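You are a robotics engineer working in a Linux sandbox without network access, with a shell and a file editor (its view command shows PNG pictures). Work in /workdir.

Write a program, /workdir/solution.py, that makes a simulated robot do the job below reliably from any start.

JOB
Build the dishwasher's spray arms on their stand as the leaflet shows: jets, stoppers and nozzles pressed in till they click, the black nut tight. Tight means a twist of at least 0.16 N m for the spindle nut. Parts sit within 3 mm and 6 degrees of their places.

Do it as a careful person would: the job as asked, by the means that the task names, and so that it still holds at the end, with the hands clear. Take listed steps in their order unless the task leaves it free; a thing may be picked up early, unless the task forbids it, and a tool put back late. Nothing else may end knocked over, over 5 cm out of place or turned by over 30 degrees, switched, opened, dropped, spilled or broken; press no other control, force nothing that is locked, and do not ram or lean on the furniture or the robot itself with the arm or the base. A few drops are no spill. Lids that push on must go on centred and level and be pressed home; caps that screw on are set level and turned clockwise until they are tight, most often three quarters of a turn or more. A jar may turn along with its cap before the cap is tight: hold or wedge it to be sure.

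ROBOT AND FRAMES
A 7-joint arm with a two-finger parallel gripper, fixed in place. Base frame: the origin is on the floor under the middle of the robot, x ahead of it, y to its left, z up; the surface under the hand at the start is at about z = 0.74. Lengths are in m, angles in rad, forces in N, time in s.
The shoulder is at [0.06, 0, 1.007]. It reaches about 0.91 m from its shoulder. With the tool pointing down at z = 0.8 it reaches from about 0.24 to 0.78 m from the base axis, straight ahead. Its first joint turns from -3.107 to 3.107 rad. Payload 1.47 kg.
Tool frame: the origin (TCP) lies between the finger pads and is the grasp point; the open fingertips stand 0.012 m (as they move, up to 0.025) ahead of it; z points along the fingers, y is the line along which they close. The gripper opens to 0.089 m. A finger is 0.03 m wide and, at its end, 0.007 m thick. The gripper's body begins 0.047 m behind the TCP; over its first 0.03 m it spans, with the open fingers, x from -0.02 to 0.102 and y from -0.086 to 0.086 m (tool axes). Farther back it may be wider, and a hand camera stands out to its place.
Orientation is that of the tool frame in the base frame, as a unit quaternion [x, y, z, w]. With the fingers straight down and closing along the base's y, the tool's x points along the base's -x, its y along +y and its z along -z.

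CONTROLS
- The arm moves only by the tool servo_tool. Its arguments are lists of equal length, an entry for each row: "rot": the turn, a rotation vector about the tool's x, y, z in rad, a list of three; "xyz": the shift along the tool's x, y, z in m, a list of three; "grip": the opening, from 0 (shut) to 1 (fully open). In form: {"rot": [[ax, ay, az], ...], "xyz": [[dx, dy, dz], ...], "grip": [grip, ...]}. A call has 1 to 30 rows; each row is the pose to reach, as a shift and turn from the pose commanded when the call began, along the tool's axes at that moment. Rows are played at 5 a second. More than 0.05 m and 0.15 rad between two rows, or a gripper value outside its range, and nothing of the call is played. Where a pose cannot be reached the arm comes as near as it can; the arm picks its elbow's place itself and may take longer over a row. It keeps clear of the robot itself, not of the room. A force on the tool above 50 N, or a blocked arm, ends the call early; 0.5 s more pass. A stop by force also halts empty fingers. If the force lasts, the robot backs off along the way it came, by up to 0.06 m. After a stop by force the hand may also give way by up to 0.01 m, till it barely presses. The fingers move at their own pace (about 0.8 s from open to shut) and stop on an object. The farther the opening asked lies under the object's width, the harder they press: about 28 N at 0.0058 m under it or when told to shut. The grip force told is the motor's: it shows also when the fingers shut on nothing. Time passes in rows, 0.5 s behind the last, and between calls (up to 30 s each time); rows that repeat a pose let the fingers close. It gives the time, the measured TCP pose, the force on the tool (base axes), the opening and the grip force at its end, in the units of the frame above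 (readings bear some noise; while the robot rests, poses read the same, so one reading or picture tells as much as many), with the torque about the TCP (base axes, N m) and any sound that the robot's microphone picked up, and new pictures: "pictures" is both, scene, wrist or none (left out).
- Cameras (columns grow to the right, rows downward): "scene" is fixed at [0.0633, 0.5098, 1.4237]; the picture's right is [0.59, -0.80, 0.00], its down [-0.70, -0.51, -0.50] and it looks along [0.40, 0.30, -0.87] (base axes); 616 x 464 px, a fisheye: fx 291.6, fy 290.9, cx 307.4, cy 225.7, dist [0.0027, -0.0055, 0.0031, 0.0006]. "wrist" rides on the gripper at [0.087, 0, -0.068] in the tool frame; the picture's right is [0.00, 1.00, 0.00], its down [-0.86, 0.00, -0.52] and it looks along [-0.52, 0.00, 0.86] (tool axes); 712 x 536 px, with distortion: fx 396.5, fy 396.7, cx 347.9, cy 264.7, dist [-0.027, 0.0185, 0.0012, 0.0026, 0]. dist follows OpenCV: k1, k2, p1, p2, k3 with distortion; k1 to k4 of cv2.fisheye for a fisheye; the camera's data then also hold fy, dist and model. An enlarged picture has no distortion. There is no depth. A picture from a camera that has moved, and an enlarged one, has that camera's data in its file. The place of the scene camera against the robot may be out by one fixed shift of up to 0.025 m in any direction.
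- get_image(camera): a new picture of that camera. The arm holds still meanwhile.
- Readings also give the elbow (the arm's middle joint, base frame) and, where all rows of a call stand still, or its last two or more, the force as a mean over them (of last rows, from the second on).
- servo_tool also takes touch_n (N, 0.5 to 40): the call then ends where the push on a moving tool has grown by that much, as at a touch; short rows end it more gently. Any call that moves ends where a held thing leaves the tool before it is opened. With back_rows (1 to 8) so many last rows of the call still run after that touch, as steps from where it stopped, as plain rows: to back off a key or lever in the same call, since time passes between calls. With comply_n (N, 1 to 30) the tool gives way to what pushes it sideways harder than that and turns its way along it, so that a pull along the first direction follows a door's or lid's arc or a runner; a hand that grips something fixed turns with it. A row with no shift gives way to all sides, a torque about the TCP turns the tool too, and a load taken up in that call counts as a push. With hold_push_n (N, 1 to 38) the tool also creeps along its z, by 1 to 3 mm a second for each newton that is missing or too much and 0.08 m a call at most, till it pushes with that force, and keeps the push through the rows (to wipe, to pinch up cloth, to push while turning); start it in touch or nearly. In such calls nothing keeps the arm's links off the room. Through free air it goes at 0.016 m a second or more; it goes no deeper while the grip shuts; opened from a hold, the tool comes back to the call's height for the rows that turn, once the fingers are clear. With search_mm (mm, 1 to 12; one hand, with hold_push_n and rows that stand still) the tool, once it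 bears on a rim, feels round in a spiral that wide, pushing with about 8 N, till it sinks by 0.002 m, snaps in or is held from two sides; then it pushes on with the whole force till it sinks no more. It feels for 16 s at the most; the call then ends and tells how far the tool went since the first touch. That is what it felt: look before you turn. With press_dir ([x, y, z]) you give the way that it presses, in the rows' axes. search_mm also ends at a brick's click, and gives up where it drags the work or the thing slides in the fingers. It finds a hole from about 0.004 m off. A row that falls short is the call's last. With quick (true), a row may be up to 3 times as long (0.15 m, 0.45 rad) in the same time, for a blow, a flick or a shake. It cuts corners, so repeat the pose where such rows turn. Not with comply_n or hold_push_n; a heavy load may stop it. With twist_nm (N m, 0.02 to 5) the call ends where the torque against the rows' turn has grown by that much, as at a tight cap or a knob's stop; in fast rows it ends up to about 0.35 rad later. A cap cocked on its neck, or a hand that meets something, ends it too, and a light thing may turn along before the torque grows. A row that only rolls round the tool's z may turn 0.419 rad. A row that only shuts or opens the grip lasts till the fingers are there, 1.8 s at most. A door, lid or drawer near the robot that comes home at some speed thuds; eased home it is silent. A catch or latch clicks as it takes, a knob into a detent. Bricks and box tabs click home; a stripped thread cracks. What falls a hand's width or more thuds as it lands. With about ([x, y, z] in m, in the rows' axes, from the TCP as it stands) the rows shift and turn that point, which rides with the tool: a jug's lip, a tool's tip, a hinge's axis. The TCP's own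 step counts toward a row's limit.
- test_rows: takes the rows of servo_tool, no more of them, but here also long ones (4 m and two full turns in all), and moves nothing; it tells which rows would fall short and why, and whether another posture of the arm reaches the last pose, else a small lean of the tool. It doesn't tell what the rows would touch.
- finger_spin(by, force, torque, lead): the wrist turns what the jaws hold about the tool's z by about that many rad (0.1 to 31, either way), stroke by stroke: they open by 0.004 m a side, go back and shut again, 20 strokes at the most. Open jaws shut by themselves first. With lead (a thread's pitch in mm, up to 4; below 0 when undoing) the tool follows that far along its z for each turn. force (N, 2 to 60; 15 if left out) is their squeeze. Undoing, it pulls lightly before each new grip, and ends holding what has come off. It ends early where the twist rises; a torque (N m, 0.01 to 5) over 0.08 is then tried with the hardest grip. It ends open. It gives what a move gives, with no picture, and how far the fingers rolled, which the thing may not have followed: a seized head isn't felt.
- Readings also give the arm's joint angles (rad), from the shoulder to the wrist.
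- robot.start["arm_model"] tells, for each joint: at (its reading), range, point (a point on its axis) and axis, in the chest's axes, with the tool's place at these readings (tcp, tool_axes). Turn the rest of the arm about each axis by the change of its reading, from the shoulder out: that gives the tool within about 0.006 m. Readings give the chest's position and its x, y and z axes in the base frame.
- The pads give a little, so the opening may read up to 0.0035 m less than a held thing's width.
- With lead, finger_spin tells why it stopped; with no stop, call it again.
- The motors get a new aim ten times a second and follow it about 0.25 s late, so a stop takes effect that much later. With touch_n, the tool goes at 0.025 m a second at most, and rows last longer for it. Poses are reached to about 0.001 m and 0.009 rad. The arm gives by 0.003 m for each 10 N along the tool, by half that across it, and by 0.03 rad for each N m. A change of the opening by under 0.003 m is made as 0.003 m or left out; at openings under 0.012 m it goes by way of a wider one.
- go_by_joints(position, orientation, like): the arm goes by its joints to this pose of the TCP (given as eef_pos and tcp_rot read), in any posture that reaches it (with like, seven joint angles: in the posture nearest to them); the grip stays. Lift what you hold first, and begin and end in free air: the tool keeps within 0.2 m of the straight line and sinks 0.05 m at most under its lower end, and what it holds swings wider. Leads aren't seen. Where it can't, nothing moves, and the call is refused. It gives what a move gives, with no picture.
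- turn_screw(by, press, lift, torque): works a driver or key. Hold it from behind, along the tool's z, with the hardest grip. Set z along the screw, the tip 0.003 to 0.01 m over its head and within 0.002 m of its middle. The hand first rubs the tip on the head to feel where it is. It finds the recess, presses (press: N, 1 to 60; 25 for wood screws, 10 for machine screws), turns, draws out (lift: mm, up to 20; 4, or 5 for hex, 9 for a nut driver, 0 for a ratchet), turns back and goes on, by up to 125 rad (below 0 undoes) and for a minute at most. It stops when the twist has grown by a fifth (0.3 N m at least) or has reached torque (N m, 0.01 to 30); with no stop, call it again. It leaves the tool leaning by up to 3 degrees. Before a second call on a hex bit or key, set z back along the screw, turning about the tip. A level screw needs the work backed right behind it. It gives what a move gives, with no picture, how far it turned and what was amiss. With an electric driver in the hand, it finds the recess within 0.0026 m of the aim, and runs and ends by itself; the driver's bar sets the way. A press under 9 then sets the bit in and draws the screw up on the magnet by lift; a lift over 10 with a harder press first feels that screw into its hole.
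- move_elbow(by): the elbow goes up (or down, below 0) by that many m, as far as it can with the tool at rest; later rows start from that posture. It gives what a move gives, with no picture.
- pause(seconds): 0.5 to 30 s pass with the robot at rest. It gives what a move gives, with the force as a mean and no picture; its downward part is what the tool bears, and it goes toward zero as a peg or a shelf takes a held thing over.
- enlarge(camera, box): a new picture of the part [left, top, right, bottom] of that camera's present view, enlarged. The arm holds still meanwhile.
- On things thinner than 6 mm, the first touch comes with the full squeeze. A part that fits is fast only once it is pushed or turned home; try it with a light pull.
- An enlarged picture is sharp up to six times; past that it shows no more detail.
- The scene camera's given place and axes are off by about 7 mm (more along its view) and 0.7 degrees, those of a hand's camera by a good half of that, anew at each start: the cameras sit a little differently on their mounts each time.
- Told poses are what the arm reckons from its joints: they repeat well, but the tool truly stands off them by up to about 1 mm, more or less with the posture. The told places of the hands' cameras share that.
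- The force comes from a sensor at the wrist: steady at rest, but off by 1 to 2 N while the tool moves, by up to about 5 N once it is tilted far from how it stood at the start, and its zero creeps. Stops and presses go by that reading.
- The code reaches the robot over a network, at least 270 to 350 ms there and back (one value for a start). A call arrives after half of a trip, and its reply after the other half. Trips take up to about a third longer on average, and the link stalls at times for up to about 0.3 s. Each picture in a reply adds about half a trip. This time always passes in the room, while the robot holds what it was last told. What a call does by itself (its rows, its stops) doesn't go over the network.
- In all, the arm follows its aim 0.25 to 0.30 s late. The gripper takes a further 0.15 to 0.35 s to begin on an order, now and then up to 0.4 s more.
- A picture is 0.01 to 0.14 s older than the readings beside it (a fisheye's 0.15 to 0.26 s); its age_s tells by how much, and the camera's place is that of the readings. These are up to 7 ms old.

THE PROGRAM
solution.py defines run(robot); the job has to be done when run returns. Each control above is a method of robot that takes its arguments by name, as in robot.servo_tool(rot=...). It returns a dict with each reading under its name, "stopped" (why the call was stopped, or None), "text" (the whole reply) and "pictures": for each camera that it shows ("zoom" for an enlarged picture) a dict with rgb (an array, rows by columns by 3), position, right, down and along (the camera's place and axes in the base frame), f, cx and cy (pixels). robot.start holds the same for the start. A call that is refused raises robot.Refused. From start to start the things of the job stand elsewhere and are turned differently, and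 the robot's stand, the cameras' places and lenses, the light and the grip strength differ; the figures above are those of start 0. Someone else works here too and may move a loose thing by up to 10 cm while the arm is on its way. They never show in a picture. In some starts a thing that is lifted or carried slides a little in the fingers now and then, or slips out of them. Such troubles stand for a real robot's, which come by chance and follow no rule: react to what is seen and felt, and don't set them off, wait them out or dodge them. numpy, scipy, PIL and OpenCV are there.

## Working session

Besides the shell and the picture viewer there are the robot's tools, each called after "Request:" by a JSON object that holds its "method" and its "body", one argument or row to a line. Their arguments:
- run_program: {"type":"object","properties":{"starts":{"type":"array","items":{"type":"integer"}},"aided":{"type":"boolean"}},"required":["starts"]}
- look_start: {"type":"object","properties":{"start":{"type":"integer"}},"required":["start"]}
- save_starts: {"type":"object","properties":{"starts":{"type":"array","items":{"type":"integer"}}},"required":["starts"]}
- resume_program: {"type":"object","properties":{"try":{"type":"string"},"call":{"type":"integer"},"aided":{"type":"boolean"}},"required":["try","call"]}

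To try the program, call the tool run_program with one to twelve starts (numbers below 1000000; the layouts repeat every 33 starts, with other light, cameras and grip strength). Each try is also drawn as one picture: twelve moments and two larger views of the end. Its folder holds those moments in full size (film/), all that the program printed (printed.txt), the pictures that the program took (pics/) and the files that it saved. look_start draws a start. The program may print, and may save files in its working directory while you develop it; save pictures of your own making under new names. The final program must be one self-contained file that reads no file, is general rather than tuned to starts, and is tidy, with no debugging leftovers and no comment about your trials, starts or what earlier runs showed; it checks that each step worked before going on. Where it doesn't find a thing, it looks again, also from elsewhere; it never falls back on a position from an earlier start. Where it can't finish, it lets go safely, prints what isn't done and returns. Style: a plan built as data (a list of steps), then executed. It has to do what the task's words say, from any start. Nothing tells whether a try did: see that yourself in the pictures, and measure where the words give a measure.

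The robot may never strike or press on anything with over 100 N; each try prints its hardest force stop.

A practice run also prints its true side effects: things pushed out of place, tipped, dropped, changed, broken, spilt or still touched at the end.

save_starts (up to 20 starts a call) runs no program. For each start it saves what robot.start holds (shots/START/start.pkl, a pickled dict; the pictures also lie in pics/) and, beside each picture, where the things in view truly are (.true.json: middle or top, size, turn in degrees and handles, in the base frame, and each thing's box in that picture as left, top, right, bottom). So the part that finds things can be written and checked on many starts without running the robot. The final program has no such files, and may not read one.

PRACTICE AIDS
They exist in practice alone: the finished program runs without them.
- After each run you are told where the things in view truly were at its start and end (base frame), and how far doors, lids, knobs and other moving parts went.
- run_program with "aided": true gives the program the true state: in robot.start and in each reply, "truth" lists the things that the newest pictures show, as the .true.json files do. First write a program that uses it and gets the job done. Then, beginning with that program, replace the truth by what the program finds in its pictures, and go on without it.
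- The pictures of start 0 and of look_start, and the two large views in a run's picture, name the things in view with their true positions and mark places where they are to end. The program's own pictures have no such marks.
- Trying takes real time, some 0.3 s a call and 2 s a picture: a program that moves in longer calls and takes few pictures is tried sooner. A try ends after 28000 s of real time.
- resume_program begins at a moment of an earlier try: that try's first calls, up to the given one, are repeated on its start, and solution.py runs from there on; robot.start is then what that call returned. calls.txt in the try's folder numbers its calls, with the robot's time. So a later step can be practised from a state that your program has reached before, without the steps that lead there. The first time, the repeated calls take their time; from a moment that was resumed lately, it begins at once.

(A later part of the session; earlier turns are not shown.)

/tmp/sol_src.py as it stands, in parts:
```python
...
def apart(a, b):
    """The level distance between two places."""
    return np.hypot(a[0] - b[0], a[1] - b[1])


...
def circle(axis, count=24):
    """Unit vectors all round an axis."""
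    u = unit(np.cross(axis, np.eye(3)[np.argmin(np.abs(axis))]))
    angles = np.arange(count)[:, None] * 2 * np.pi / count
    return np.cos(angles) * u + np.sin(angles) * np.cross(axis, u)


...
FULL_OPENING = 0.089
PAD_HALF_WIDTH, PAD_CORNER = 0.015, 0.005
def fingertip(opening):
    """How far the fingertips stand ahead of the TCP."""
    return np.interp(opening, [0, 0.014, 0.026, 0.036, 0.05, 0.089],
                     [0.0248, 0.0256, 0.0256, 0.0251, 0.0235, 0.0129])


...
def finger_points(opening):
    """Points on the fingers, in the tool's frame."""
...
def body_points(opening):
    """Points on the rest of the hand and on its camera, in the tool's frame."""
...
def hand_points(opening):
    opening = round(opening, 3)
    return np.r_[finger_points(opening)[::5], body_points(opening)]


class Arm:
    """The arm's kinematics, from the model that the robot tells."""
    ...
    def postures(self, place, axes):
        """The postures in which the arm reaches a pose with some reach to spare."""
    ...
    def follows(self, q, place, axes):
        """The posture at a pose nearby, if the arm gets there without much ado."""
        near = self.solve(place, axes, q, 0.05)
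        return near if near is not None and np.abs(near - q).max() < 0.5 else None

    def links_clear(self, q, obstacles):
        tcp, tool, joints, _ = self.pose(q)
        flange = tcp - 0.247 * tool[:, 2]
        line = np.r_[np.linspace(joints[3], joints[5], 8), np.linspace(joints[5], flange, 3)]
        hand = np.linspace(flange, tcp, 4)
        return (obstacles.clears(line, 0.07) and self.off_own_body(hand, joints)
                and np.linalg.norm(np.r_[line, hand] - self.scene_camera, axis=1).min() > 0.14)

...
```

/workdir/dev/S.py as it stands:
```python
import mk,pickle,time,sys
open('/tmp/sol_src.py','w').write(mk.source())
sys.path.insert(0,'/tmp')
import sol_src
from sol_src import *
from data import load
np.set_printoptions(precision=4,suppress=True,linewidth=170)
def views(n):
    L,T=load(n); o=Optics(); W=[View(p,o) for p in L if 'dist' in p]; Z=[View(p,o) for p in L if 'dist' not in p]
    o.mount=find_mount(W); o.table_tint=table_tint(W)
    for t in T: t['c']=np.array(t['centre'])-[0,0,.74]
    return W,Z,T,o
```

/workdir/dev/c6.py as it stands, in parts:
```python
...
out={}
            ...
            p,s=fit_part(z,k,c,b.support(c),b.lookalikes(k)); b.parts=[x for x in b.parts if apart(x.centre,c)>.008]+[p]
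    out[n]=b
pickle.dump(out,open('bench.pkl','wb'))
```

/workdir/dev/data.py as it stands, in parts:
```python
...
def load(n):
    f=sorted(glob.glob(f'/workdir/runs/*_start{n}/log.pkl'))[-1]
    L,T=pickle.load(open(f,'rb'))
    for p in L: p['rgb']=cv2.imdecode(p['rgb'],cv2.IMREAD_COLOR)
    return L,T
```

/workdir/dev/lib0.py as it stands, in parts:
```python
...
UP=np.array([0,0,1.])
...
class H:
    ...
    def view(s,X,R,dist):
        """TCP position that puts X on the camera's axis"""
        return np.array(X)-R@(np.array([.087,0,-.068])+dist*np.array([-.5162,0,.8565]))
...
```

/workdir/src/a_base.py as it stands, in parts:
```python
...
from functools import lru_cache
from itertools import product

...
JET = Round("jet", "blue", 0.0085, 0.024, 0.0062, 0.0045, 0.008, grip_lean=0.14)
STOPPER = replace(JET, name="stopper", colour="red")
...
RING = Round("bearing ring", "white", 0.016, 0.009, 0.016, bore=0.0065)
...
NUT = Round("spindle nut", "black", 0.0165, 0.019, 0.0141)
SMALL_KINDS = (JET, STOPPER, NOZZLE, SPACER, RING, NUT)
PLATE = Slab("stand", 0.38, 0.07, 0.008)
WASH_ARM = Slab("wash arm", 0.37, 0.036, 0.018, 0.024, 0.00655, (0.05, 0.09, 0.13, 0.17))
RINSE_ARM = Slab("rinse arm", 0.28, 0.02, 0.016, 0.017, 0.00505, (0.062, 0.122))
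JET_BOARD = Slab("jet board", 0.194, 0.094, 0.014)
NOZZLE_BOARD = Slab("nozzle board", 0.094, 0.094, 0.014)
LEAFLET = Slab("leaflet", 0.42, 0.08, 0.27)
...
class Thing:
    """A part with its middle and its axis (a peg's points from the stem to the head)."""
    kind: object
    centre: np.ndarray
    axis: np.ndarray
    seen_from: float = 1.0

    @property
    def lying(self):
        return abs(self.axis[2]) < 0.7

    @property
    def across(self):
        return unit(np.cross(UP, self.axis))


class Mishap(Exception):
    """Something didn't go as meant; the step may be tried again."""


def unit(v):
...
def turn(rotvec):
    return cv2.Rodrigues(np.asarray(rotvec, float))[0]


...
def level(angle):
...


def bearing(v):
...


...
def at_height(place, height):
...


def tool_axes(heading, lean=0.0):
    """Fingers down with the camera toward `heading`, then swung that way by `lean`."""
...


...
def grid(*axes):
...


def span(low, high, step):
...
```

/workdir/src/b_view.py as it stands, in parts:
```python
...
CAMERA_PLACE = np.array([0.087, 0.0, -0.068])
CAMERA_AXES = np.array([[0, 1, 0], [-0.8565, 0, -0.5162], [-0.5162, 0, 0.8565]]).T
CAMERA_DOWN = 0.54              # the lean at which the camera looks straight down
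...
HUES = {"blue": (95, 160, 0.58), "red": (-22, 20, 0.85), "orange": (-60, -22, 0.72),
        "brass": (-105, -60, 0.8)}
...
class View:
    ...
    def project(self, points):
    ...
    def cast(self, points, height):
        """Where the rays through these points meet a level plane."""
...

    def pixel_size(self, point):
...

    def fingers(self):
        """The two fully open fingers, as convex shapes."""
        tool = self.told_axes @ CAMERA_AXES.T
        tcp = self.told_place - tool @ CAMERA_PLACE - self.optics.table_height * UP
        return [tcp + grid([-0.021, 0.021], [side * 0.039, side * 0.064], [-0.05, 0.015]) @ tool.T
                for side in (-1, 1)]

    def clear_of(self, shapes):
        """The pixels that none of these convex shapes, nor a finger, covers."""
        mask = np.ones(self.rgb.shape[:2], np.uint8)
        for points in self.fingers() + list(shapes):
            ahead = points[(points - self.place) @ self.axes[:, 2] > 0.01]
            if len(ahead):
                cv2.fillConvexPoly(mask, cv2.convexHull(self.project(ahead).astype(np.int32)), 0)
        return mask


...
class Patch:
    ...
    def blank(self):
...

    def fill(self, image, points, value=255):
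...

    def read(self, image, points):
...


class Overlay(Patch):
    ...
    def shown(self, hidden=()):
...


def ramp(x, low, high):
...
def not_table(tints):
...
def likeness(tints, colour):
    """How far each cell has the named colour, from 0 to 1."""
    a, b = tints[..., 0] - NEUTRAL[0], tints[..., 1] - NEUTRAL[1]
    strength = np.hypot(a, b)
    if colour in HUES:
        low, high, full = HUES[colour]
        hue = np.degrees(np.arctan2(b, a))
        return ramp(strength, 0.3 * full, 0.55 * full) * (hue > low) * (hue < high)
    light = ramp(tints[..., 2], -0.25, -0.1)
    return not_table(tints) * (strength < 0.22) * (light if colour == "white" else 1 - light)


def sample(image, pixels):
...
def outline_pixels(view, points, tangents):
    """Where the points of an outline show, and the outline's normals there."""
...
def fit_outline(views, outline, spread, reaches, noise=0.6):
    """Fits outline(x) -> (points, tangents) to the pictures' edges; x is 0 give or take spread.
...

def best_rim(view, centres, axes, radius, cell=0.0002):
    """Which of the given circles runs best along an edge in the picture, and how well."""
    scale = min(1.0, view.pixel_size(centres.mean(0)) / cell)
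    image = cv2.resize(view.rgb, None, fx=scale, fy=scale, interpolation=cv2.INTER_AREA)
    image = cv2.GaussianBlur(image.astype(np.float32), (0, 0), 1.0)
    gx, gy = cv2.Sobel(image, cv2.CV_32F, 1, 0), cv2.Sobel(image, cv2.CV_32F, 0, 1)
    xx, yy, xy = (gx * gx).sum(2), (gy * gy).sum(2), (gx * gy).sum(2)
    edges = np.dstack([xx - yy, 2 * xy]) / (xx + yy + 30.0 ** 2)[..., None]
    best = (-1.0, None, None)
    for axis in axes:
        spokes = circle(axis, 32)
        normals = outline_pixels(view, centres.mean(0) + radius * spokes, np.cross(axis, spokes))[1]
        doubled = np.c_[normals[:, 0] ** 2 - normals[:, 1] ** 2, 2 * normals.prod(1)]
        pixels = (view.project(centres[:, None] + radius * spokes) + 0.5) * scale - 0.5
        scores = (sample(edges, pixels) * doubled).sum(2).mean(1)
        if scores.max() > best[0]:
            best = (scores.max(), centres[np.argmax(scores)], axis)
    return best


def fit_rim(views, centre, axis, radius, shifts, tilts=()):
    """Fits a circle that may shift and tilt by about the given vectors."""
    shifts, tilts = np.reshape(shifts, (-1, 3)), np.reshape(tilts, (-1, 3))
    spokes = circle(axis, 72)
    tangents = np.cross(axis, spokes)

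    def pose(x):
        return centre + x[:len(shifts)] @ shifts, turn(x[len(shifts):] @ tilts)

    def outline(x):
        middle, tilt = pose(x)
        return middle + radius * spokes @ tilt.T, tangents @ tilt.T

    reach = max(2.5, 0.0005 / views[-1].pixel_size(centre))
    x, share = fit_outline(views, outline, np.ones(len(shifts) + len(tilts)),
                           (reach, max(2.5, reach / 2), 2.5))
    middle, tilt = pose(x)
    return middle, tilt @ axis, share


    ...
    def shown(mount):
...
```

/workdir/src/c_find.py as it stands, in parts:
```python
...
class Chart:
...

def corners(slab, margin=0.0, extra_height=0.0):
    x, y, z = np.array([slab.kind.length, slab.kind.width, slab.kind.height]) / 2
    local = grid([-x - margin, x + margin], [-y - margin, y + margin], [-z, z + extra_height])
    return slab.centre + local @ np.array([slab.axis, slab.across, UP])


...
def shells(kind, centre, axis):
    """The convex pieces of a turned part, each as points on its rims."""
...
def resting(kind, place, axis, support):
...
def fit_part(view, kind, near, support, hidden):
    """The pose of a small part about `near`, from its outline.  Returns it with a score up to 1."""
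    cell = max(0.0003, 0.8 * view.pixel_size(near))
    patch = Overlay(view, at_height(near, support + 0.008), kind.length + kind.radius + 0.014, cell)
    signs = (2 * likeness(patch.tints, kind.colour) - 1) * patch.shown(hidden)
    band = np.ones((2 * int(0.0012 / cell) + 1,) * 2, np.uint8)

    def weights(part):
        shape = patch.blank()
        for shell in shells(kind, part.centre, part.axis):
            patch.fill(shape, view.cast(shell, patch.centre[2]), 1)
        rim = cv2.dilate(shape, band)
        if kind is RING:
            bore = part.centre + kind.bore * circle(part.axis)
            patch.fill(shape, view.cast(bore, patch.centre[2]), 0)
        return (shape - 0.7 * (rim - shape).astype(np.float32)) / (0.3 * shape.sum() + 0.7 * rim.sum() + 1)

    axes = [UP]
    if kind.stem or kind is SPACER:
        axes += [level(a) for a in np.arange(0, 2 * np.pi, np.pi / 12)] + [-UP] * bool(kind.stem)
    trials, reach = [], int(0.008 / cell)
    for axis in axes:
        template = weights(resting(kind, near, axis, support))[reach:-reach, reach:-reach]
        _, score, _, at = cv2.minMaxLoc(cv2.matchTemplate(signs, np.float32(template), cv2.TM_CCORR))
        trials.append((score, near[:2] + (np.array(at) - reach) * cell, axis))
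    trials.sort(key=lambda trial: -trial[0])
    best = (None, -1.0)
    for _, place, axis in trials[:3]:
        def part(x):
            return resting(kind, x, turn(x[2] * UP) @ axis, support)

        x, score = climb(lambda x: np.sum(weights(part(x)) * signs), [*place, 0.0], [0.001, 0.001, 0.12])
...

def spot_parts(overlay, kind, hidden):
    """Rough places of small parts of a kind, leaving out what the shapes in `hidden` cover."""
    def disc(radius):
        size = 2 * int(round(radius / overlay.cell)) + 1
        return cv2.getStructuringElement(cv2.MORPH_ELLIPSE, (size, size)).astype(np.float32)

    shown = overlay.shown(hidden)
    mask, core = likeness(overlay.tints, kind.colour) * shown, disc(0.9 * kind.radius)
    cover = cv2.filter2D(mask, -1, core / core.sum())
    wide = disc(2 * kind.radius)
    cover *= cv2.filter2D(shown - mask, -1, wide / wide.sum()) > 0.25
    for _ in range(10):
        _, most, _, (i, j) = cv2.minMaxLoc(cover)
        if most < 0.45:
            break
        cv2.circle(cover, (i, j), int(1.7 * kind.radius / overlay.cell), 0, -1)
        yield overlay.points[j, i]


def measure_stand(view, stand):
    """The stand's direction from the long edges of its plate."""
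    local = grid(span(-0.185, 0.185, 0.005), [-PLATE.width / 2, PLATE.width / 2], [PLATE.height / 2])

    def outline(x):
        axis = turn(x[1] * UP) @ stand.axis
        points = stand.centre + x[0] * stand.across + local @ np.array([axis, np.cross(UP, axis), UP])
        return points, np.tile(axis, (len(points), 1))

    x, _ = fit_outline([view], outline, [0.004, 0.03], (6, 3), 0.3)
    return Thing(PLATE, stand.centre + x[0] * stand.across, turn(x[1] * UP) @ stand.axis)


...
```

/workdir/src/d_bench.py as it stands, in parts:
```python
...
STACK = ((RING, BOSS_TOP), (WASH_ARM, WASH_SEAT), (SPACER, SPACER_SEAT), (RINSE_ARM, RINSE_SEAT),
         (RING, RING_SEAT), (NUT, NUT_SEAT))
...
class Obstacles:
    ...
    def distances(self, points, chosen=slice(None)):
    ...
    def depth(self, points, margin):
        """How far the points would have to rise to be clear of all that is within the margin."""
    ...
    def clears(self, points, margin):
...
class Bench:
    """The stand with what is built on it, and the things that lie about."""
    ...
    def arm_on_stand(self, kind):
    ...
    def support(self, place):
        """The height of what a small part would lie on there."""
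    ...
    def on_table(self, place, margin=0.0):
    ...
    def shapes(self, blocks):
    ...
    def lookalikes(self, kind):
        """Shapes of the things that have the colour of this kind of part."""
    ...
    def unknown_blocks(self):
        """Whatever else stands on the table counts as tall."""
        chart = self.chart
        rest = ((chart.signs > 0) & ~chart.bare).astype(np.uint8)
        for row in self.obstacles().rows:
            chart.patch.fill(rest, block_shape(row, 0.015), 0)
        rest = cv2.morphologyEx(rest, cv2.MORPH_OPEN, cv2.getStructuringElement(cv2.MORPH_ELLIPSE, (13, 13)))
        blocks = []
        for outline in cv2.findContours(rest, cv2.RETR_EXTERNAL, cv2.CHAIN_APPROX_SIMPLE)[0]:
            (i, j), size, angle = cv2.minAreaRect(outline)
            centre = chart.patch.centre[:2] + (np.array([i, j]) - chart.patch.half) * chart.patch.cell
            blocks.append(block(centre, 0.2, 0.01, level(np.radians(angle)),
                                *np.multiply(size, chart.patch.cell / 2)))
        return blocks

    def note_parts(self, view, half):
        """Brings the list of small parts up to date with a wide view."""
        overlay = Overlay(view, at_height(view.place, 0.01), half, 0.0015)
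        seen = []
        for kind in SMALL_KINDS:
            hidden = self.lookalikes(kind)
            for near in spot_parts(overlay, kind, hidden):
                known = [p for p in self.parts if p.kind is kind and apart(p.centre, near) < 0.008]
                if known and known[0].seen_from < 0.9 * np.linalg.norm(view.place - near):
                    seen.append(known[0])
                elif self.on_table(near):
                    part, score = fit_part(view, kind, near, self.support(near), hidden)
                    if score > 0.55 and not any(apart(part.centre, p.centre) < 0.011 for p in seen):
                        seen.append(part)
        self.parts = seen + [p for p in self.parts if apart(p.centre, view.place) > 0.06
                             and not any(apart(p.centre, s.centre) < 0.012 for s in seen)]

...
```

```bash
cd /workdir/src; python3 - <<'E'
f='b_view.py'; s=open(f).read()
s=s.replace('''    light = ramp(tints[..., 2], -0.25, -0.1)
    return not_table(tints) * (strength < 0.22) * (light if colour == "white" else 1 - light)''','''    light = ramp(tints[..., 2], -0.15, -0.02)
    return not_table(tints) * ramp(strength, 0.16, 0.11) * (light if colour == "white" else 1 - light)''')
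open(f,'w').write(s)
f='c_find.py'; s=open(f).read()
a=s.index("    def weights(part):"); b=s.index("    axes = [UP]\n")
s=s[:a]+'''    def weights(part):
        body, top = patch.blank(), part.centre + part.axis * kind.length / 2
        for shell in shells(kind, part.centre, part.axis):
            patch.fill(body, view.cast(shell, patch.centre[2]), 1)
        around = cv2.dilate(body, band) - body
        if kind is NUT:         # its sides mirror the table
            body = patch.fill(patch.blank(), view.cast(top + 0.0155 * circle(UP), patch.centre[2]), 1)
        elif kind.bore and not part.lying:
            patch.fill(body, view.cast(top + kind.bore * circle(UP), patch.centre[2]), 0)
        return (body - np.float32(0.7) * around) / np.float32(body.sum() + 0.7 * around.sum() + 1)

'''+s[b:]
s=s.replace("template = weights(resting(kind, near, axis, support))[reach:-reach, reach:-reach]","template = weights(resting(kind, near, axis, support))[reach:-reach, reach:-reach]")
s=s.replace("cv2.matchTemplate(signs, np.float32(template), cv2.TM_CCORR)","cv2.matchTemplate(signs, template, cv2.TM_CCORR)")
a=s.index("def spot_parts("); b=s.index("def measure_stand(")
s=s[:a]+'''def spot_parts(overlay, kind, hidden, table, identify):
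    """The small parts of a kind in a wide view; `identify` turns a rough place into a part or None."""
    def disc(radius):
        size = 2 * int(round(radius / overlay.cell)) + 1
        return cv2.getStructuringElement(cv2.MORPH_ELLIPSE, (size, size))

    def share(image, kernel):
        return cv2.filter2D(image, -1, np.float32(kernel) / kernel.sum())

    mask = likeness(overlay.tints, kind.colour) * overlay.shown(hidden)
    allowed = table & cv2.erode(np.uint8(overlay.shown()), disc(1.5 * kind.radius))
    if kind.colour not in HUES:
        allowed &= share(mask, disc(2 * kind.radius)) < 0.42
    for _ in range(12):
        _, most, _, (i, j) = cv2.minMaxLoc(share(mask, disc(0.9 * kind.radius)) * allowed)
        if most < 0.45:
            return
        cv2.circle(allowed, (i, j), int(kind.radius / overlay.cell), 0, -1)
        part = identify(overlay.points[j, i])
        if part is not None:
            for shell in shells(kind, part.centre, part.axis):
                overlay.fill(mask, overlay.view.cast(shell, overlay.centre[2]), 0)
            yield part


'''+s[b:]
open(f,'w').write(s)
f='d_bench.py'; s=open(f).read()
a=s.index("        seen = []\n        for kind in SMALL_KINDS:"); b=s.index("        self.parts = seen + [")
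s=s[:a]+'''        table = self.chart.patch.read(self.chart.table, overlay.points.reshape(-1, 3))
        table = table.reshape(overlay.points.shape[:2])
        seen = []
        for kind in SMALL_KINDS:
            hidden = self.lookalikes(kind)

            def identify(near):
                for known in self.parts:
                    if (known.kind is kind and known not in seen and apart(known.centre, near) < 0.007
                            and known.seen_from < 0.9 * np.linalg.norm(view.place - near)):
                        return known
                part, score = fit_part(view, kind, near, self.support(near), hidden)
                alone = not any(apart(part.centre, p.centre) < 0.011 for p in seen)
                return part if score > 0.55 and alone else None

            for part in spot_parts(overlay, kind, hidden, table, identify):
                seen.append(part)
'''+s[b:]
s=s.replace("apart(p.centre, s.centre) < 0.012 for s in seen)]","apart(p.centre, s.centre) < 0.014 for s in seen)]")
open(f,'w').write(s)
E
cd ../dev; python3 c6.py | cut -c1-260 | grep -v "\[6, 2, 4, 1, 2, 1\] 4 True \[\] \[\]"
```

```text
33 5.5 [6, 2, 4, 1, 3, 4] 4 True [] [] [('spindle nut', array([0.463, 0.01 , 0.01 ])), ('spindle nut', array([0.424, 0.039, 0.01 ])), ('spindle nut', array([0.323, 0.151, 0.01 ])), ('bearing ring', array([0.027, 0.853, 0.004]))]
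34 5.4 [6, 2, 4, 1, 3, 4] 4 True [] [] [('spindle nut', array([ 0.387, -0.026,  0.01 ])), ('spindle nut', array([0.386, 0.091, 0.01 ])), ('spindle nut', array([0.386, 0.169, 0.01 ])), ('bearing ring', array([0.371, 0.452, 0.004]))]
35 6.0 [6, 2, 4, 1, 3, 2] 4 True [] [] [('bearing ring', array([-0.255,  0.771,  0.004])), ('spindle nut', array([0.256, 0.145, 0.01 ]))]
36 5.9 [6, 2, 4, 1, 3, 4] 4 True [] [] [('spindle nut', array([0.503, 0.282, 0.01 ])), ('spindle nut', array([0.235, 0.162, 0.01 ])), ('spindle nut', array([0.103, 0.294, 0.01 ])), ('bearing ring', array([-0.308,  0.858,  0.004])), ('spindle nut', array([0.148
37 5.7 [5, 2, 4, 1, 3, 5] 4 True [] [('wash jet', [0.029, 0.447, 0.748])] [('spindle nut', array([0.423, 0.178, 0.01 ])), ('nozzle', array([ 0.609, -0.136,  0.007])), ('spindle nut', array([ 0.444, -0.051,  0.01 ])), ('spindle nut', array([0.31 , 0.088, 0.01 ]
38 6.7 [6, 2, 4, 1, 3, 4] 4 True [] [] [('spindle nut', array([ 0.419, -0.02 ,  0.01 ])), ('spindle nut', array([0.332, 0.069, 0.01 ])), ('spindle nut', array([0.281, 0.121, 0.01 ])), ('bearing ring', array([-0.147,  0.739,  0.004]))]
39 6.0 [6, 2, 4, 1, 4, 6] 4 True [] [] [('spindle nut', array([0.278, 0.125, 0.01 ])), ('spindle nut', array([0.265, 0.135, 0.01 ])), ('bearing ring', array([-0.105,  0.709,  0.004])), ('bearing ring', array([-0.061,  0.759,  0.004])), ('spindle nut', array([0
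40 5.9 [6, 2, 4, 1, 2, 6] 4 True [] [] [('spindle nut', array([0.581, 0.146, 0.01 ])), ('spindle nut', array([0.263, 0.145, 0.01 ])), ('nozzle', array([0.781, 0.159, 0.007])), ('spindle nut', array([0.191, 0.209, 0.01 ])), ('spindle nut', array([0.286, 0.116, 
41 5.6 [6, 2, 4, 1, 3, 5] 4 True [] [] [('spindle nut', array([0.435, 0.108, 0.01 ])), ('spindle nut', array([0.41 , 0.132, 0.01 ])), ('spindle nut', array([0.276, 0.266, 0.01 ])), ('spindle nut', array([0.224, 0.321, 0.01 ])), ('bearing ring', array([0.038, 0
42 6.1 [6, 2, 4, 1, 3, 3] 4 True [] [] [('spindle nut', array([ 0.488, -0.   ,  0.01 ])), ('spindle nut', array([ 0.424, -0.019,  0.01 ])), ('spindle nut', array([0.279, 0.127, 0.01 ])), ('bearing ring', array([-0.078,  0.737,  0.004]))]
43 5.7 [6, 2, 4, 1, 2, 3] 4 True [] [] [('spindle nut', array([0.245, 0.153, 0.01 ])), ('spindle nut', array([0.191, 0.205, 0.01 ]))]
46 3.5 [1, 1, 4, 1, 2, 3] 3 True [[1.09, 0.2, 0.71, 0.71, 0.02, 0.02, 0.01, 0.2]] [('wash jet', [0.139, 0.371, 0.748])] [('spindle nut', array([ 0.403, -0.007,  0.01 ])), ('spindle nut', array([0.32 , 0.075, 0.01 ]))]
47 6.1 [6, 2, 4, 1, 2, 4] 4 True [] [] [('nozzle', array([0.66 , 0.196, 0.007])), ('spindle nut', array([0.811, 0.161, 0.01 ])), ('spindle nut', array([0.401, 0.001, 0.01 ])), ('spindle nut', array([0.267, 0.137, 0.01 ])), ('spindle nut', array([0.349, 0.052, 
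48 5.9 [6, 2, 4, 1, 3, 5] 4 True [] [] [('spindle nut', array([ 0.282, -0.058,  0.01 ])), ('spindle nut', array([0.281, 0.056, 0.01 ])), ('bearing ring', array([0.473, 0.723, 0.004])), ('spindle nut', array([0.281, 0.13 , 0.01 ])), ('spindle nut', array([0.28 
49 5.9 [6, 2, 4, 1, 3, 6] 4 True [] [] [('spindle nut', array([ 0.334, -0.332,  0.01 ])), ('spindle nut', array([ 0.334, -0.005,  0.01 ])), ('spindle nut', array([ 0.335, -0.129,  0.01 ])), ('bearing ring', array([0.568, 0.579, 0.004])), ('spindle nut', array(
50 5.6 [6, 2, 4, 1, 2, 7] 4 True [] [('bearing ring', [0.753, 0.168, 0.744]), ('wash jet', [0.196, 0.753, 0.748])] [('spindle nut', array([0.223, 0.183, 0.01 ])), ('spindle nut', array([0.179, 0.224, 0.01 ])), ('bearing ring', array([0.761, 0.171, 0.004])), ('
51 5.9 [6, 2, 4, 1, 3, 5] 4 True [] [] [('nozzle', array([0.691, 0.188, 0.007])), ('spindle nut', array([0.769, 0.262, 0.01 ])), ('spindle nut', array([0.295, 0.106, 0.01 ])), ('spindle nut', array([0.192, 0.205, 0.01 ])), ('bearing ring', array([-0.089,  0.79
52 6.8 [6, 2, 4, 1, 4, 3] 4 True [] [] [('nozzle', array([0.656, 0.141, 0.007])), ('spindle nut', array([ 0.431, -0.033,  0.01 ])), ('spindle nut', array([0.294, 0.104, 0.01 ])), ('bearing ring', array([-0.127,  0.616,  0.004])), ('bearing ring', array([0.014,
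53 5.8 [6, 2, 3, 1, 3, 3] 4 True [] [('rinse nozzle', [0.81, 0.244, 0.747])] [('spindle nut', array([0.612, 0.297, 0.01 ])), ('spindle nut', array([0.251, 0.151, 0.01 ])), ('spindle nut', array([0.159, 0.241, 0.01 ])), ('bearing ring', array([-0.197,  0.76 ,  
55 6.0 [6, 2, 4, 1, 3, 3] 4 True [] [] [('spindle nut', array([0.766, 0.145, 0.01 ])), ('spindle nut', array([0.204, 0.268, 0.01 ])), ('bearing ring', array([-0.118,  0.766,  0.004])), ('spindle nut', array([0.152, 0.318, 0.01 ]))]
56 6.8 [6, 2, 4, 1, 3, 4] 4 True [] [('bearing ring', [0.7, 0.485, 0.744])] [('spindle nut', array([0.143, 0.256, 0.01 ])), ('bearing ring', array([-0.227,  0.798,  0.004])), ('spindle nut', array([0.085, 0.313, 0.01 ])), ('spindle nut', array([-0.001,  0.398,
57 6.4 [6, 2, 4, 1, 3, 5] 4 True [] [] [('spindle nut', array([0.24 , 0.304, 0.01 ])), ('spindle nut', array([0.328, 0.215, 0.01 ])), ('bearing ring', array([-0.071,  0.741,  0.004])), ('spindle nut', array([0.1 , 0.44, 0.01])), ('spindle nut', array([0.139, 0
58 5.6 [6, 2, 4, 1, 2, 3] 4 True [] [] [('spindle nut', array([ 0.285, -0.021,  0.01 ])), ('spindle nut', array([ 0.286, -0.152,  0.01 ]))]
59 6.5 [6, 2, 4, 1, 3, 5] 4 True [] [] [('spindle nut', array([0.159, 0.248, 0.01 ])), ('spindle nut', array([0.123, 0.275, 0.01 ])), ('spindle nut', array([0.214, 0.185, 0.01 ])), ('bearing ring', array([-0.126,  0.829,  0.004])), ('spindle nut', array([0.071
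60 7.0 [6, 2, 4, 0, 3, 4] 4 True [] [('spacer', [0.859, 0.225, 0.753])] [('spindle nut', array([0.211, 0.258, 0.01 ])), ('bearing ring', array([-0.119,  0.765,  0.004])), ('spindle nut', array([0.159, 0.308, 0.01 ])), ('spindle nut', array([0.073, 0.394, 0.01 
61 6.7 [6, 2, 4, 1, 3, 3] 4 True [] [] [('spindle nut', array([0.26 , 0.142, 0.01 ])), ('spindle nut', array([0.181, 0.219, 0.01 ])), ('bearing ring', array([-0.142,  0.744,  0.004]))]
62 6.6 [6, 2, 4, 1, 2, 5] 4 True [] [('wash jet', [0.539, 0.546, 0.748])] [('spindle nut', array([0.705, 0.095, 0.01 ])), ('nozzle', array([0.785, 0.128, 0.007])), ('spindle nut', array([ 0.479, -0.077,  0.01 ])), ('jet', array([0.543, 0.553, 0.008])), ('spind
63 5.8 [6, 2, 4, 1, 2, 3] 4 True [] [('rinse nozzle', [0.815, 0.234, 0.747])] [('spindle nut', array([0.325, 0.152, 0.01 ])), ('nozzle', array([0.809, 0.229, 0.012])), ('nozzle', array([0.781, 0.099, 0.007])), ('spindle nut', array([0.332, 0.137, 0.01 ]))]
64 6.7 [6, 2, 4, 1, 2, 3] 4 True [] [] [('spindle nut', array([0.286, 0.121, 0.01 ])), ('spindle nut', array([0.319, 0.087, 0.01 ]))]
65 7.0 [6, 2, 4, 0, 4, 6] 4 True [] [('spacer', [0.832, 0.171, 0.753])] [('spindle nut', array([0.182, 0.224, 0.01 ])), ('spindle nut', array([0.222, 0.184, 0.01 ])), ('spindle nut', array([0.16 , 0.241, 0.01 ])), ('spindle nut', array([0.106, 0.292, 0.01 ])),
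```

```bash
cd /workdir/src; python3 - <<'E'
f='c_find.py'; s=open(f).read()
s=s.replace("    band = np.ones((2 * int(0.0012 / cell) + 1,) * 2, np.uint8)\n","    band = disc((0.0012 if kind.colour in HUES else 0.006) / cell)\n")
s=s.replace('''    def disc(radius):
        size = 2 * int(round(radius / overlay.cell)) + 1
        return cv2.getStructuringElement(cv2.MORPH_ELLIPSE, (size, size))

    def share(image, kernel):
        return cv2.filter2D(image, -1, np.float32(kernel) / kernel.sum())
''','''    radius = kind.radius / overlay.cell

    def share(image, kernel):
        return cv2.filter2D(image, -1, np.float32(kernel) / kernel.sum())
''')
s=s.replace("disc(1.5 * kind.radius)","disc(1.5 * radius)").replace("disc(2 * kind.radius)) < 0.42","disc(2 * radius)) < 0.38").replace("disc(0.9 * kind.radius)","disc(0.9 * radius)").replace("int(kind.radius / overlay.cell), 0, -1)","int(radius), 0, -1)")
s=s.replace("def corners(slab,",'''def disc(radius):
    size = 2 * int(round(radius)) + 1
    return cv2.getStructuringElement(cv2.MORPH_ELLIPSE, (size, size))


def corners(slab,''')
open(f,'w').write(s)
f='d_bench.py'; s=open(f).read()
s=s.replace("cv2.getStructuringElement(cv2.MORPH_ELLIPSE, (13, 13))","disc(6)").replace("return part if score > 0.55 and alone else None","return part if score > 0.62 and alone and self.on_table(part.centre) else None")
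open(f,'w').write(s)
E
cd ../dev; python3 c6.py | cut -c1-260 | grep -v "\[6, 2, 4, 1, 2, 1\] 4 True \[\] \[\]"
```

```text
37 5.4 [5, 2, 4, 1, 2, 1] 4 True [] [('wash jet', [0.029, 0.447, 0.748])] [('spindle nut', array([0.423, 0.178, 0.01 ])), ('nozzle', array([ 0.609, -0.136,  0.007]))]
46 3.9 [1, 1, 4, 1, 2, 1] 3 True [[1.09, 0.2, 0.71, 0.71, 0.02, 0.02, 0.01, 0.2]] [('wash jet', [0.139, 0.371, 0.748])] []
50 5.8 [6, 2, 4, 1, 2, 1] 4 True [] [('bearing ring', [0.753, 0.168, 0.744]), ('wash jet', [0.196, 0.753, 0.748])] 
52 6.7 [6, 2, 4, 1, 2, 0] 4 True [] [] [('nozzle', array([0.656, 0.141, 0.007]))]
53 5.9 [6, 2, 3, 1, 2, 1] 4 True [] [('rinse nozzle', [0.81, 0.244, 0.747])] [('spindle nut', array([0.613, 0.297, 0.01 ]))]
56 6.3 [6, 2, 4, 1, 1, 1] 4 True [] [('bearing ring', [0.7, 0.485, 0.744])] []
60 7.0 [6, 2, 4, 0, 2, 1] 4 True [] [('spacer', [0.859, 0.225, 0.753]), ('wash jet', [0.281, 0.445, 0.756])] [('jet', array([0.273, 0.444, 0.012]))]
62 6.8 [6, 2, 4, 1, 2, 1] 4 True [] [('wash jet', [0.539, 0.546, 0.748]), ('rinse nozzle', [0.807, -0.029, 0.747])] 
65 6.4 [6, 2, 4, 0, 2, 1] 4 True [] [('spacer', [0.832, 0.171, 0.753])] []
```

```bash
cd /workdir/src; python3 - <<'E'
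f='d_bench.py'; s=open(f).read()
s=s.replace("apart(known.centre, near) < 0.007","apart(known.centre, near) < 0.011")
open(f,'w').write(s)
f='b_view.py'; s=open(f).read()
a=s.index("    def fingers(self):"); b=s.index("    def clear_of(self")
s=s[:a]+'''    @property
    def tool(self):
        """The TCP and the tool's axes as the picture was taken."""
        axes = self.told_axes @ CAMERA_AXES.T
        return self.told_place - axes @ CAMERA_PLACE - self.optics.table_height * UP, axes

    def fingers(self):
        """The two fully open fingers, as convex shapes."""
        tcp, axes = self.tool
        return [tcp + grid([-0.021, 0.021], [side * 0.039, side * 0.064], [-0.05, 0.015]) @ axes.T
                for side in (-1, 1)]

'''+s[b:]
a=s.index("def best_rim("); b=s.index("def fit_rim(")
s=s[:a]+'''class Edges:
    """The directions of a picture's edges, at the coarseness of `cell` about a point."""

    def __init__(self, view, point, cell):
        self.view, self.scale = view, min(1.0, view.pixel_size(point) / cell)
        image = cv2.resize(view.rgb, None, fx=self.scale, fy=self.scale, interpolation=cv2.INTER_AREA)
        image = cv2.GaussianBlur(image.astype(np.float32), (0, 0), 1.0)
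        gx, gy = cv2.Sobel(image, cv2.CV_32F, 1, 0), cv2.Sobel(image, cv2.CV_32F, 0, 1)
        xx, yy, xy = (gx * gx).sum(2), (gy * gy).sum(2), (gx * gy).sum(2)
        self.field = np.dstack([xx - yy, 2 * xy]) / (xx + yy + 30.0 ** 2)[..., None]

    def scores(self, outlines, tangents):
        """How well each of some like outlines runs along edges, from -1 to 1."""
        normals = outline_pixels(self.view, outlines.mean(0), tangents)[1]
        doubled = np.c_[normals[:, 0] ** 2 - normals[:, 1] ** 2, 2 * normals.prod(1)]
        pixels = (self.view.project(outlines) + 0.5) * self.scale - 0.5
        return (sample(self.field, pixels) * doubled).sum(2).mean(1)


def best_rim(view, centres, axes, radius, cell=0.0002):
    """Which of the given circles runs best along an edge: its score, centre and axis."""
    edges, best = Edges(view, centres.mean(0), cell), (-1.0, None, None)
    for axis in axes:
        spokes = circle(axis, 32)
        scores = edges.scores(centres[:, None] + radius * spokes, np.cross(axis, spokes))
        if scores.max() > best[0]:
            best = (scores.max(), centres[np.argmax(scores)], axis)
    return best


'''+s[b:]
open(f,'w').write(s)
f='c_find.py'; s=open(f).read()
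s+='''

def measure_rinse_arm(view, arm, reach):
    """The direction of the rinse arm on the spindle, within reach of the one known, or None."""
    along = np.r_[span(-0.135, -0.03, 0.004), span(0.03, 0.135, 0.004)]
    local = grid(along, [-RINSE_ARM.width / 2, RINSE_ARM.width / 2], [RINSE_ARM.height / 2])

    def outline(angle, shift=0.0):
        axes = turn(angle * UP)
        return arm.centre + (local + [0, shift, 0]) @ axes.T, np.tile(axes[:, 0], (len(local), 1))

    edges, best = Edges(view, arm.centre, 0.0007), (0.4, None, None)
    shifts = span(-0.002, 0.002, 0.001)
    for angle in bearing(arm.axis) + span(-reach, reach, 0.008):
        scores = edges.scores(np.array([outline(angle, s)[0] for s in shifts]), outline(angle)[1])
        if scores.max() > best[0]:
            best = (scores.max(), angle, shifts[np.argmax(scores)])
    if best[1] is None:
        return None
    x, _ = fit_outline([view], lambda x: outline(best[1] + x[0], best[2] + x[1]), [0.01, 0.002], (3,))
    return level(best[1] + x[0])


def measure_held(view, centre, axis, radius):
    """A rim of the held part, looked for about its expected centre and axis, all in the tool's frame.

    Between the pads a part can only slide and turn in their plane.
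    """
    tcp, axes = view.tool
    x, y, z = axes.T
    centre, axis = tcp + axes @ centre, axes @ axis
    best = (-1.0,)
    for reach, tilt, bar in ((0.0025, 0.09, 0.6), (0.009, 0.45, 0.4)):
        steps = span(-reach, reach, 0.0004)
        centres = centre + grid(steps, [-0.0003, 0.0003], steps) @ axes.T
        best = best_rim(view, centres, [turn(a * y) @ axis for a in span(-tilt, tilt, 0.09)], radius)
        if best[0] > bar:
            break
    else:
        return None
    sides = [0.1 * y, 0.03 * np.cross(y, best[2])]
    middle, normal, share = fit_rim([view], best[1], best[2], radius, [0.002 * x, 0.001 * y, 0.002 * z], sides)
    return (axes.T @ (middle - tcp), axes.T @ normal) if share > 0.4 else None
'''
open(f,'w').write(s)
E
cat > f_grips.py <<'E'


# ---------------------------------------------------------------------------------------------
# Choosing grips and poses
# ---------------------------------------------------------------------------------------------

HOVER = 0.06
ARM_GRIP_OFFSET = {WASH_ARM: 0.04, RINSE_ARM: 0.035}
TIP_OVER = 0.57                 # a part is tipped over by going from this lean to the opposite one


@dataclass
class Reach:
    """A pose of the tool, and the posture from which it is approached."""
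    place: np.ndarray
    heading: float
    lean: float
    posture: np.ndarray

    @property
    def axes(self):
        return tool_axes(self.heading, self.lean)


@dataclass
class Grip(Reach):
    opening: float = 0.0
    width: float = 0.0
    ready: bool = False         # whether the part can be fitted straight from this grip


def bite(point, opening):
    """How deep a point in the tool's frame lies within the pads' outline."""
    x = abs(point[0]) - (PAD_HALF_WIDTH - PAD_CORNER)
    z = point[2] - (fingertip(opening) - PAD_CORNER)
    return PAD_CORNER - np.hypot(max(x, 0), max(z, 0)) - min(max(x, z), 0)


def is_toppled(part):
    """Pegs are gripped lying and the other parts standing."""
    return isinstance(part.kind, Round) and part.lying != bool(part.kind.stem)


def surface(thing):
    """Points on a thing, for keeping it clear while it is carried."""
    kind = thing.kind
    if isinstance(kind, Round):
        return np.concatenate(shells(kind, thing.centre, thing.axis))[::2]
    local = grid(span(-kind.length / 2, kind.length / 2, 0.015), [-kind.width / 2, kind.width / 2],
                 [-kind.height / 2])
    return thing.centre + local @ np.array([thing.axis, thing.across, UP])


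class Planner:
    """Finds poses that the arm can reach without touching anything."""

    def __init__(self, arm, bench):
        self.arm, self.bench = arm, bench

    def outward(self, place):
        return bearing(place - self.arm.shoulder)

    def headings(self, place, step=0.35):
        """All headings, those that leave the wrist least twisted first."""
        twists = sorted(np.arange(-8 * 0.35, 8.1 * 0.35, step), key=abs)
        return [self.outward(place) + twist for twist in twists]

    def reaches(self, place, heading, lean, opening, obstacles, approach=HOVER * UP):
        """The ways to bring the hand to a pose from `place + approach`."""
        axes = tool_axes(heading, lean)
        if obstacles.clears(place + body_points(round(opening, 3)) @ axes.T, 0.004):
            for q in self.arm.postures(place, axes):
                before = self.arm.follows(q, place + approach, axes)
                if before is not None and self.arm.links_clear(q, obstacles):
                    yield Reach(place, heading, lean, before)

    def viewpoints(self, target, height):
        """Poses from which the camera looks down on a place, from as nearly above as can be."""
        obstacles, heading = self.bench.obstacles(), self.outward(target)
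        distance = apart(target, self.arm.shoulder)
        for back, up, twist in product((0.0, 0.05, 0.1, 0.16, 0.24), (0.0, 0.05), (0.0, 0.5, -0.5)):
            camera = at_height(target, height + up) + (max(distance - back, 0.34) - distance) * level(heading)
            lean = CAMERA_DOWN + 0.7 * np.arctan2(back, height)
            axes = tool_axes(heading + twist, lean)
            place = camera - axes @ CAMERA_PLACE
            if obstacles.clears(place + hand_points(FULL_OPENING) @ axes.T, 0.025):
                yield from self.reaches(place, heading + twist, lean, FULL_OPENING, obstacles, 0 * UP)

    def grip_options(self, part):
        """(ready, heading, lean, width, place on the part, where along the pad it is to be)."""
        kind, direction = part.kind, bearing(part.axis)
        if isinstance(kind, Slab):
            for extra, side in product((0.0, 0.008, 0.016), (0, np.pi)):
                yield True, direction + side, 0.0, kind.width, part.centre, -ARM_GRIP_OFFSET[kind] - extra
            return
        hold = part.centre + 0.002 * (part.axis if part.lying else UP if kind.bore else -UP)
        if part.lying:
            ways = [(direction + side, 2 * kind.radius, hold) for side in (0, np.pi)]
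            if kind.stem:
                yield True, direction, -kind.grip_lean, 2 * kind.radius, hold, -0.014 + kind.length / 2 - 0.002 - kind.stem_length
                ways += [(direction + side, kind.length, part.centre) for side in (np.pi / 2, -np.pi / 2)]
        else:
            ways = [(heading, 2 * kind.radius, hold) for heading in self.headings(part.centre)]
        if is_toppled(part):
            for lean, shift, (heading, width, point) in product((-TIP_OVER, TIP_OVER), (0.0, 0.003, -0.003), ways):
                yield False, heading, lean, width, point, shift
        elif not kind.stem:
            for heading, width, point in ways:
                yield True, heading, 0.0, width, point, 0.0
        poses = [(0.0, 0.0), (0.0, 0.009), (0.0, -0.009)]
        poses += [(lean, -0.01 * np.sign(lean)) for lean in (0.3, -0.3, 0.55, -0.55, 0.8, 0.95)]
        for skew, (lean, shift), (heading, width, point) in product((0, 0.3, -0.3), poses, ways):
            if part.lying or not skew:
                yield False, heading + skew, lean, width + 0.015 * abs(skew), point, shift

    def grips(self, part, stacked=None):
        """The grips on a part, the best first."""
        obstacles = self.bench.obstacles([part], stacked)
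        for ready, heading, lean, width, point, shift in self.grip_options(part):
            axes = tool_axes(heading, lean)
            for play, side, margin in ((0.005, 0, 0.002), (0.0025, 0, 0.001), (0.002, 0, 0.0003)):
                opening = round(width + 2 * play, 3)
                place = point - axes @ [shift, side, fingertip(opening) - PAD_CORNER]
                lift = obstacles.depth(place + finger_points(opening) @ axes.T, margin)
                place = place + (lift + (0.003 if part.kind is NUT else 0.001)) * UP
                local = axes.T @ (point - place)
                if isinstance(part.kind, Slab):
                    firm = bite([0, 0, local[2]], opening) > 0.005
                elif ready and not part.kind.stem:
                    firm = bite(local, opening) > (0.004 if part.kind is RING else 0.007)
                else:
                    firm = bite(local, opening) > (0.003 if ready else 0.0018)
                reach = next(self.reaches(place, heading, lean, opening, obstacles), None) if firm else None
                if reach is not None:
                    yield Grip(**vars(reach), opening=opening, width=width, ready=ready)
                if firm:
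                    break

    def has_grip(self, part, stacked=None, ready=False):
        grip = next(self.grips(part, stacked), None)
        return grip is not None and (grip.ready or not ready)

    def free_spots(self, near, without=()):
        """Places on the table that are easy to reach and stay clear of the work, the nearest first."""
        bench = self.bench
        spots = at_height(self.arm.shoulder, 0.0) + grid(span(-0.66, 0.66, 0.02), span(-0.66, 0.66, 0.02), [0.0])
        radius = np.hypot(*(spots - self.arm.shoulder)[:, :2].T)
        spots = spots[(radius > 0.32) & (radius < 0.66) & (bench.chart.patch.read(bench.chart.table, spots) > 0)]
        room = bench.obstacles(without, len(STACK)).distances(spots).min(1)
        cost = np.hypot(*(spots - near)[:, :2].T) - 8 * np.minimum(room, 0.06)
        return (spots[i] for i in np.argsort(cost) if room[i] > 0.028 and bench.on_table(spots[i], 0.05))

    def landings(self, part, grip):
        """Poses in which to put a held part down so that it can be gripped for fitting."""
        kind, obstacles = part.kind, self.bench.obstacles()
        tipped = is_toppled(part) and abs(abs(grip.lean) - TIP_OVER) < 1e-6
        lean = -grip.lean if tipped else grip.lean
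        held = (surface(part) - grip.place) @ grip.axes
        centre, axis = grip.axes.T @ (part.centre - grip.place), grip.axes.T @ part.axis
        for spot in islice(self.free_spots(part.centre), 60):
            for heading in self.headings(spot, 0.7):
                axes = tool_axes(heading, lean)
                fingers = finger_points(grip.opening) @ axes.T
                place = at_height(spot - axes @ centre, -min((held @ axes.T)[:, 2].min(), fingers[:, 2].min() - 0.0008))
                pointing = axes @ axis
                pointing = level(bearing(pointing)) if abs(pointing[2]) < 0.7 else UP
                outcomes = [resting(kind, spot, side * pointing, 0.0) for side in ((1, -1) if tipped else (1,))]
                if not obstacles.clears(place + fingers + 0.004 * UP, 0.003):
                    continue
                reach = next(self.reaches(place, heading, lean, grip.opening, obstacles), None)
                if reach is not None and all(self.has_grip(p, len(STACK), not is_toppled(p)) for p in outcomes):
                    yield reach, outcomes[0]

    def peg_poses(self, arm_kind, distance, tip, lean, peg):
        """Poses that hold a peg upright and home in a hole; `tip` is its tip in the tool's frame."""
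        bench, found = self.bench, []
        hole, obstacles = bench.hole(arm_kind, distance), bench.obstacles()
        opening = round(2 * peg.radius + 0.006, 3)
        square = bearing(bench.arm_on_stand(arm_kind).across)
        for side, skew in product((0, np.pi), span(-0.7, 0.7, 0.1)):
            heading = square + side + skew
            axes = tool_axes(heading, lean)
            place = hole - peg.stem_length * UP - axes @ tip
            give = (0.012 if arm_kind is RINSE_ARM else 0.002) * UP
            if (obstacles.depth(place + finger_points(opening) @ axes.T, 0.002) > 0.003
                    or not obstacles.clears(place - give + body_points(opening) @ axes.T, 0.003)):
                continue
            for reach in self.reaches(place, heading, lean, opening, obstacles, peg_approach(heading)):
                spare = np.min(np.abs(self.arm.limits - reach.posture[:, None]))
                found.append((abs(skew) - 2 * min(spare, 0.45) - min(abs(reach.posture[5]), 0.6), reach))
        return [reach for _, reach in sorted(found, key=lambda entry: entry[0])]


def peg_approach(heading):
    """From here the hole shows beyond the fingertips."""
    return 0.04 * UP - 0.085 * level(heading)
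E
sed -i 's/^from itertools import product/from itertools import islice, product/' a_base.py
cd ../dev; python3 - <<'E'
s=open('c6.py').read()
s=s.replace("    out[n]=b\n","""    out[n]=dict(stand=(st.centre,st.axis),chart=b.chart,leaflet=b.leaflet and (b.leaflet.centre,b.leaflet.axis),slabs=[(t.kind.name,t.centre,t.axis) for t in b.slabs.values()],parts=[(t.kind.name,t.centre,t.axis) for t in b.parts])
    b.chart.patch.points=None
""")
open('c6.py','w').write(s)
E
python3 c6.py >/dev/null
cat >> S.py <<'E'
KIND={k.name:k for k in SMALL_KINDS+(PLATE,JET_BOARD,WASH_ARM,RINSE_ARM,NOZZLE_BOARD,LEAFLET)}
def bench(n,D={}):
    if not D: D.update(pickle.load(open('/workdir/dev/bench.pkl','rb')))
    d=D[n]; arm=Arm(pickle.load(open(f'/workdir/shots/{n%33}/start.pkl','rb'))); b=Bench(arm.shoulder); b.chart=d['chart']; b.stand=Thing(PLATE,*d['stand'])
    b.leaflet=d['leaflet'] and Thing(LEAFLET,*d['leaflet']); b.slabs={KIND[k]:Thing(KIND[k],c,a) for k,c,a in d['slabs']}; b.parts=[Thing(KIND[k],c,a) for k,c,a in d['parts']]
    return b,arm,Planner(arm,b)
E
cat > p1.py <<'E'
from S import *
import collections
C=collections.Counter()
for n in map(int,sys.argv[1:] or range(33,66)):
    b,arm,pl=bench(n); t0=time.time(); s=''
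    for t in list(b.slabs.values()):
        if t.kind.hub and not pl.has_grip(t): s+=f' NOARM {t.kind.name}'
    for p in list(b.parts):
        g=next(pl.grips(p),None); later=pl.has_grip(p,2 if p.kind in(JET,STOPPER) else 6)
        C[('none' if g is None else 'ready' if g.ready else 'move'),later]+=1
        if g is None: s+=f' NONE {p.kind.name} {p.centre.round(3)} r={apart(p.centre,arm.shoulder):.2f} later={later}'
        elif not g.ready or not later:
            b.parts.remove(p); l=next(pl.landings(p,g),None); b.parts.append(p)
            if l is None: s+=f' NOLAND {p.kind.name} {g.lean}'
    print(n,'%.1f'%(time.time()-t0),s,flush=True)
print(C)
E
python3 p1.py | awk 'NF>2 || $2>15'
```

```text
Still running in the background as job /tmp/bash_jobs.1000/0e836955bcd7 (pid 4086).
```

```bash
kill -- -$(cat /tmp/bash_jobs.1000/0e836955bcd7/pid); cd /workdir/dev; export OMP_NUM_THREADS=1; timeout 200 python3 -m cProfile -s cumtime p1.py 33 34 2>&1 | head -30 | cut -c1-170
```

```text
33 54.7  NOLAND nozzle 0.0 NOLAND nozzle 0.0 NOLAND nozzle 0.0 NOLAND nozzle 0.0 NOLAND spindle nut 0.0 NOLAND jet 0.0 NOLAND jet 0.0 NOLAND stopper 0.0 NOLAND jet 0.0 NO
34 61.1  NOLAND spindle nut 0.0 NOLAND nozzle 0.3 NOLAND nozzle 0.0 NOLAND nozzle 0.0 NONE nozzle [ 0.624 -0.005  0.015] r=0.56 later=False NOLAND jet 0.0 NOLAND jet 0.0 
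Counter({('move', True): 24, ('ready', True): 5, ('move', False): 2, ('none', False): 1})
         86667752 function calls (86600161 primitive calls) in 116.533 seconds

   Ordered by: cumulative time

   ncalls  tottime  percall  cumtime  percall filename:lineno(function)
    536/1    0.009    0.000  116.620  116.620 {built-in method builtins.exec}
        1    0.002    0.002  116.620  116.620 p1.py:1(<module>)
50895/174    0.045    0.000  115.847    0.666 {built-in method builtins.next}
       27    0.559    0.021  114.614    4.245 sol_src.py:1260(landings)
    62703    0.713    0.000   82.603    0.001 sol_src.py:1175(reaches)
    24053    2.549    0.000   77.557    0.003 sol_src.py:1223(grips)
    12039    0.057    0.000   77.110    0.006 sol_src.py:1246(has_grip)
    12041    0.019    0.000   76.559    0.006 {built-in method builtins.all}
    24006    0.060    0.000   76.548    0.003 sol_src.py:1278(<genexpr>)
    73068    9.029    0.000   62.887    0.001 sol_src.py:1006(solve)
    48885    0.420    0.000   50.284    0.001 sol_src.py:1023(postures)
    48069    0.148    0.000   27.700    0.001 sol_src.py:1047(follows)
   211350    6.272    0.000   25.068    0.000 sol_src.py:748(depth)
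   334695   19.858    0.000   21.642    0.000 sol_src.py:994(pose)
   413679    5.455    0.000   18.740    0.000 numeric.py:1556(cross)
  1241094    3.294    0.000   12.023    0.000 numeric.py:1482(moveaxis)
   143458   11.071    0.000   11.071    0.000 sol_src.py:742(distances)
    76204    0.073    0.000   10.817    0.000 sol_src.py:759(clears)
   693508    6.046    0.000    8.463    0.000 _index_tricks_impl.py:344(__getitem__)
    12123    0.222    0.000    8.283    0.001 sol_src.py:816(obstacles)
    23985    0.372    0.000    7.341    0.000 sol_src.py:1052(links_clear)
  2482188    4.647    0.000    7.335    0.000 numeric.py:1420(normalize_axis_tuple)
```

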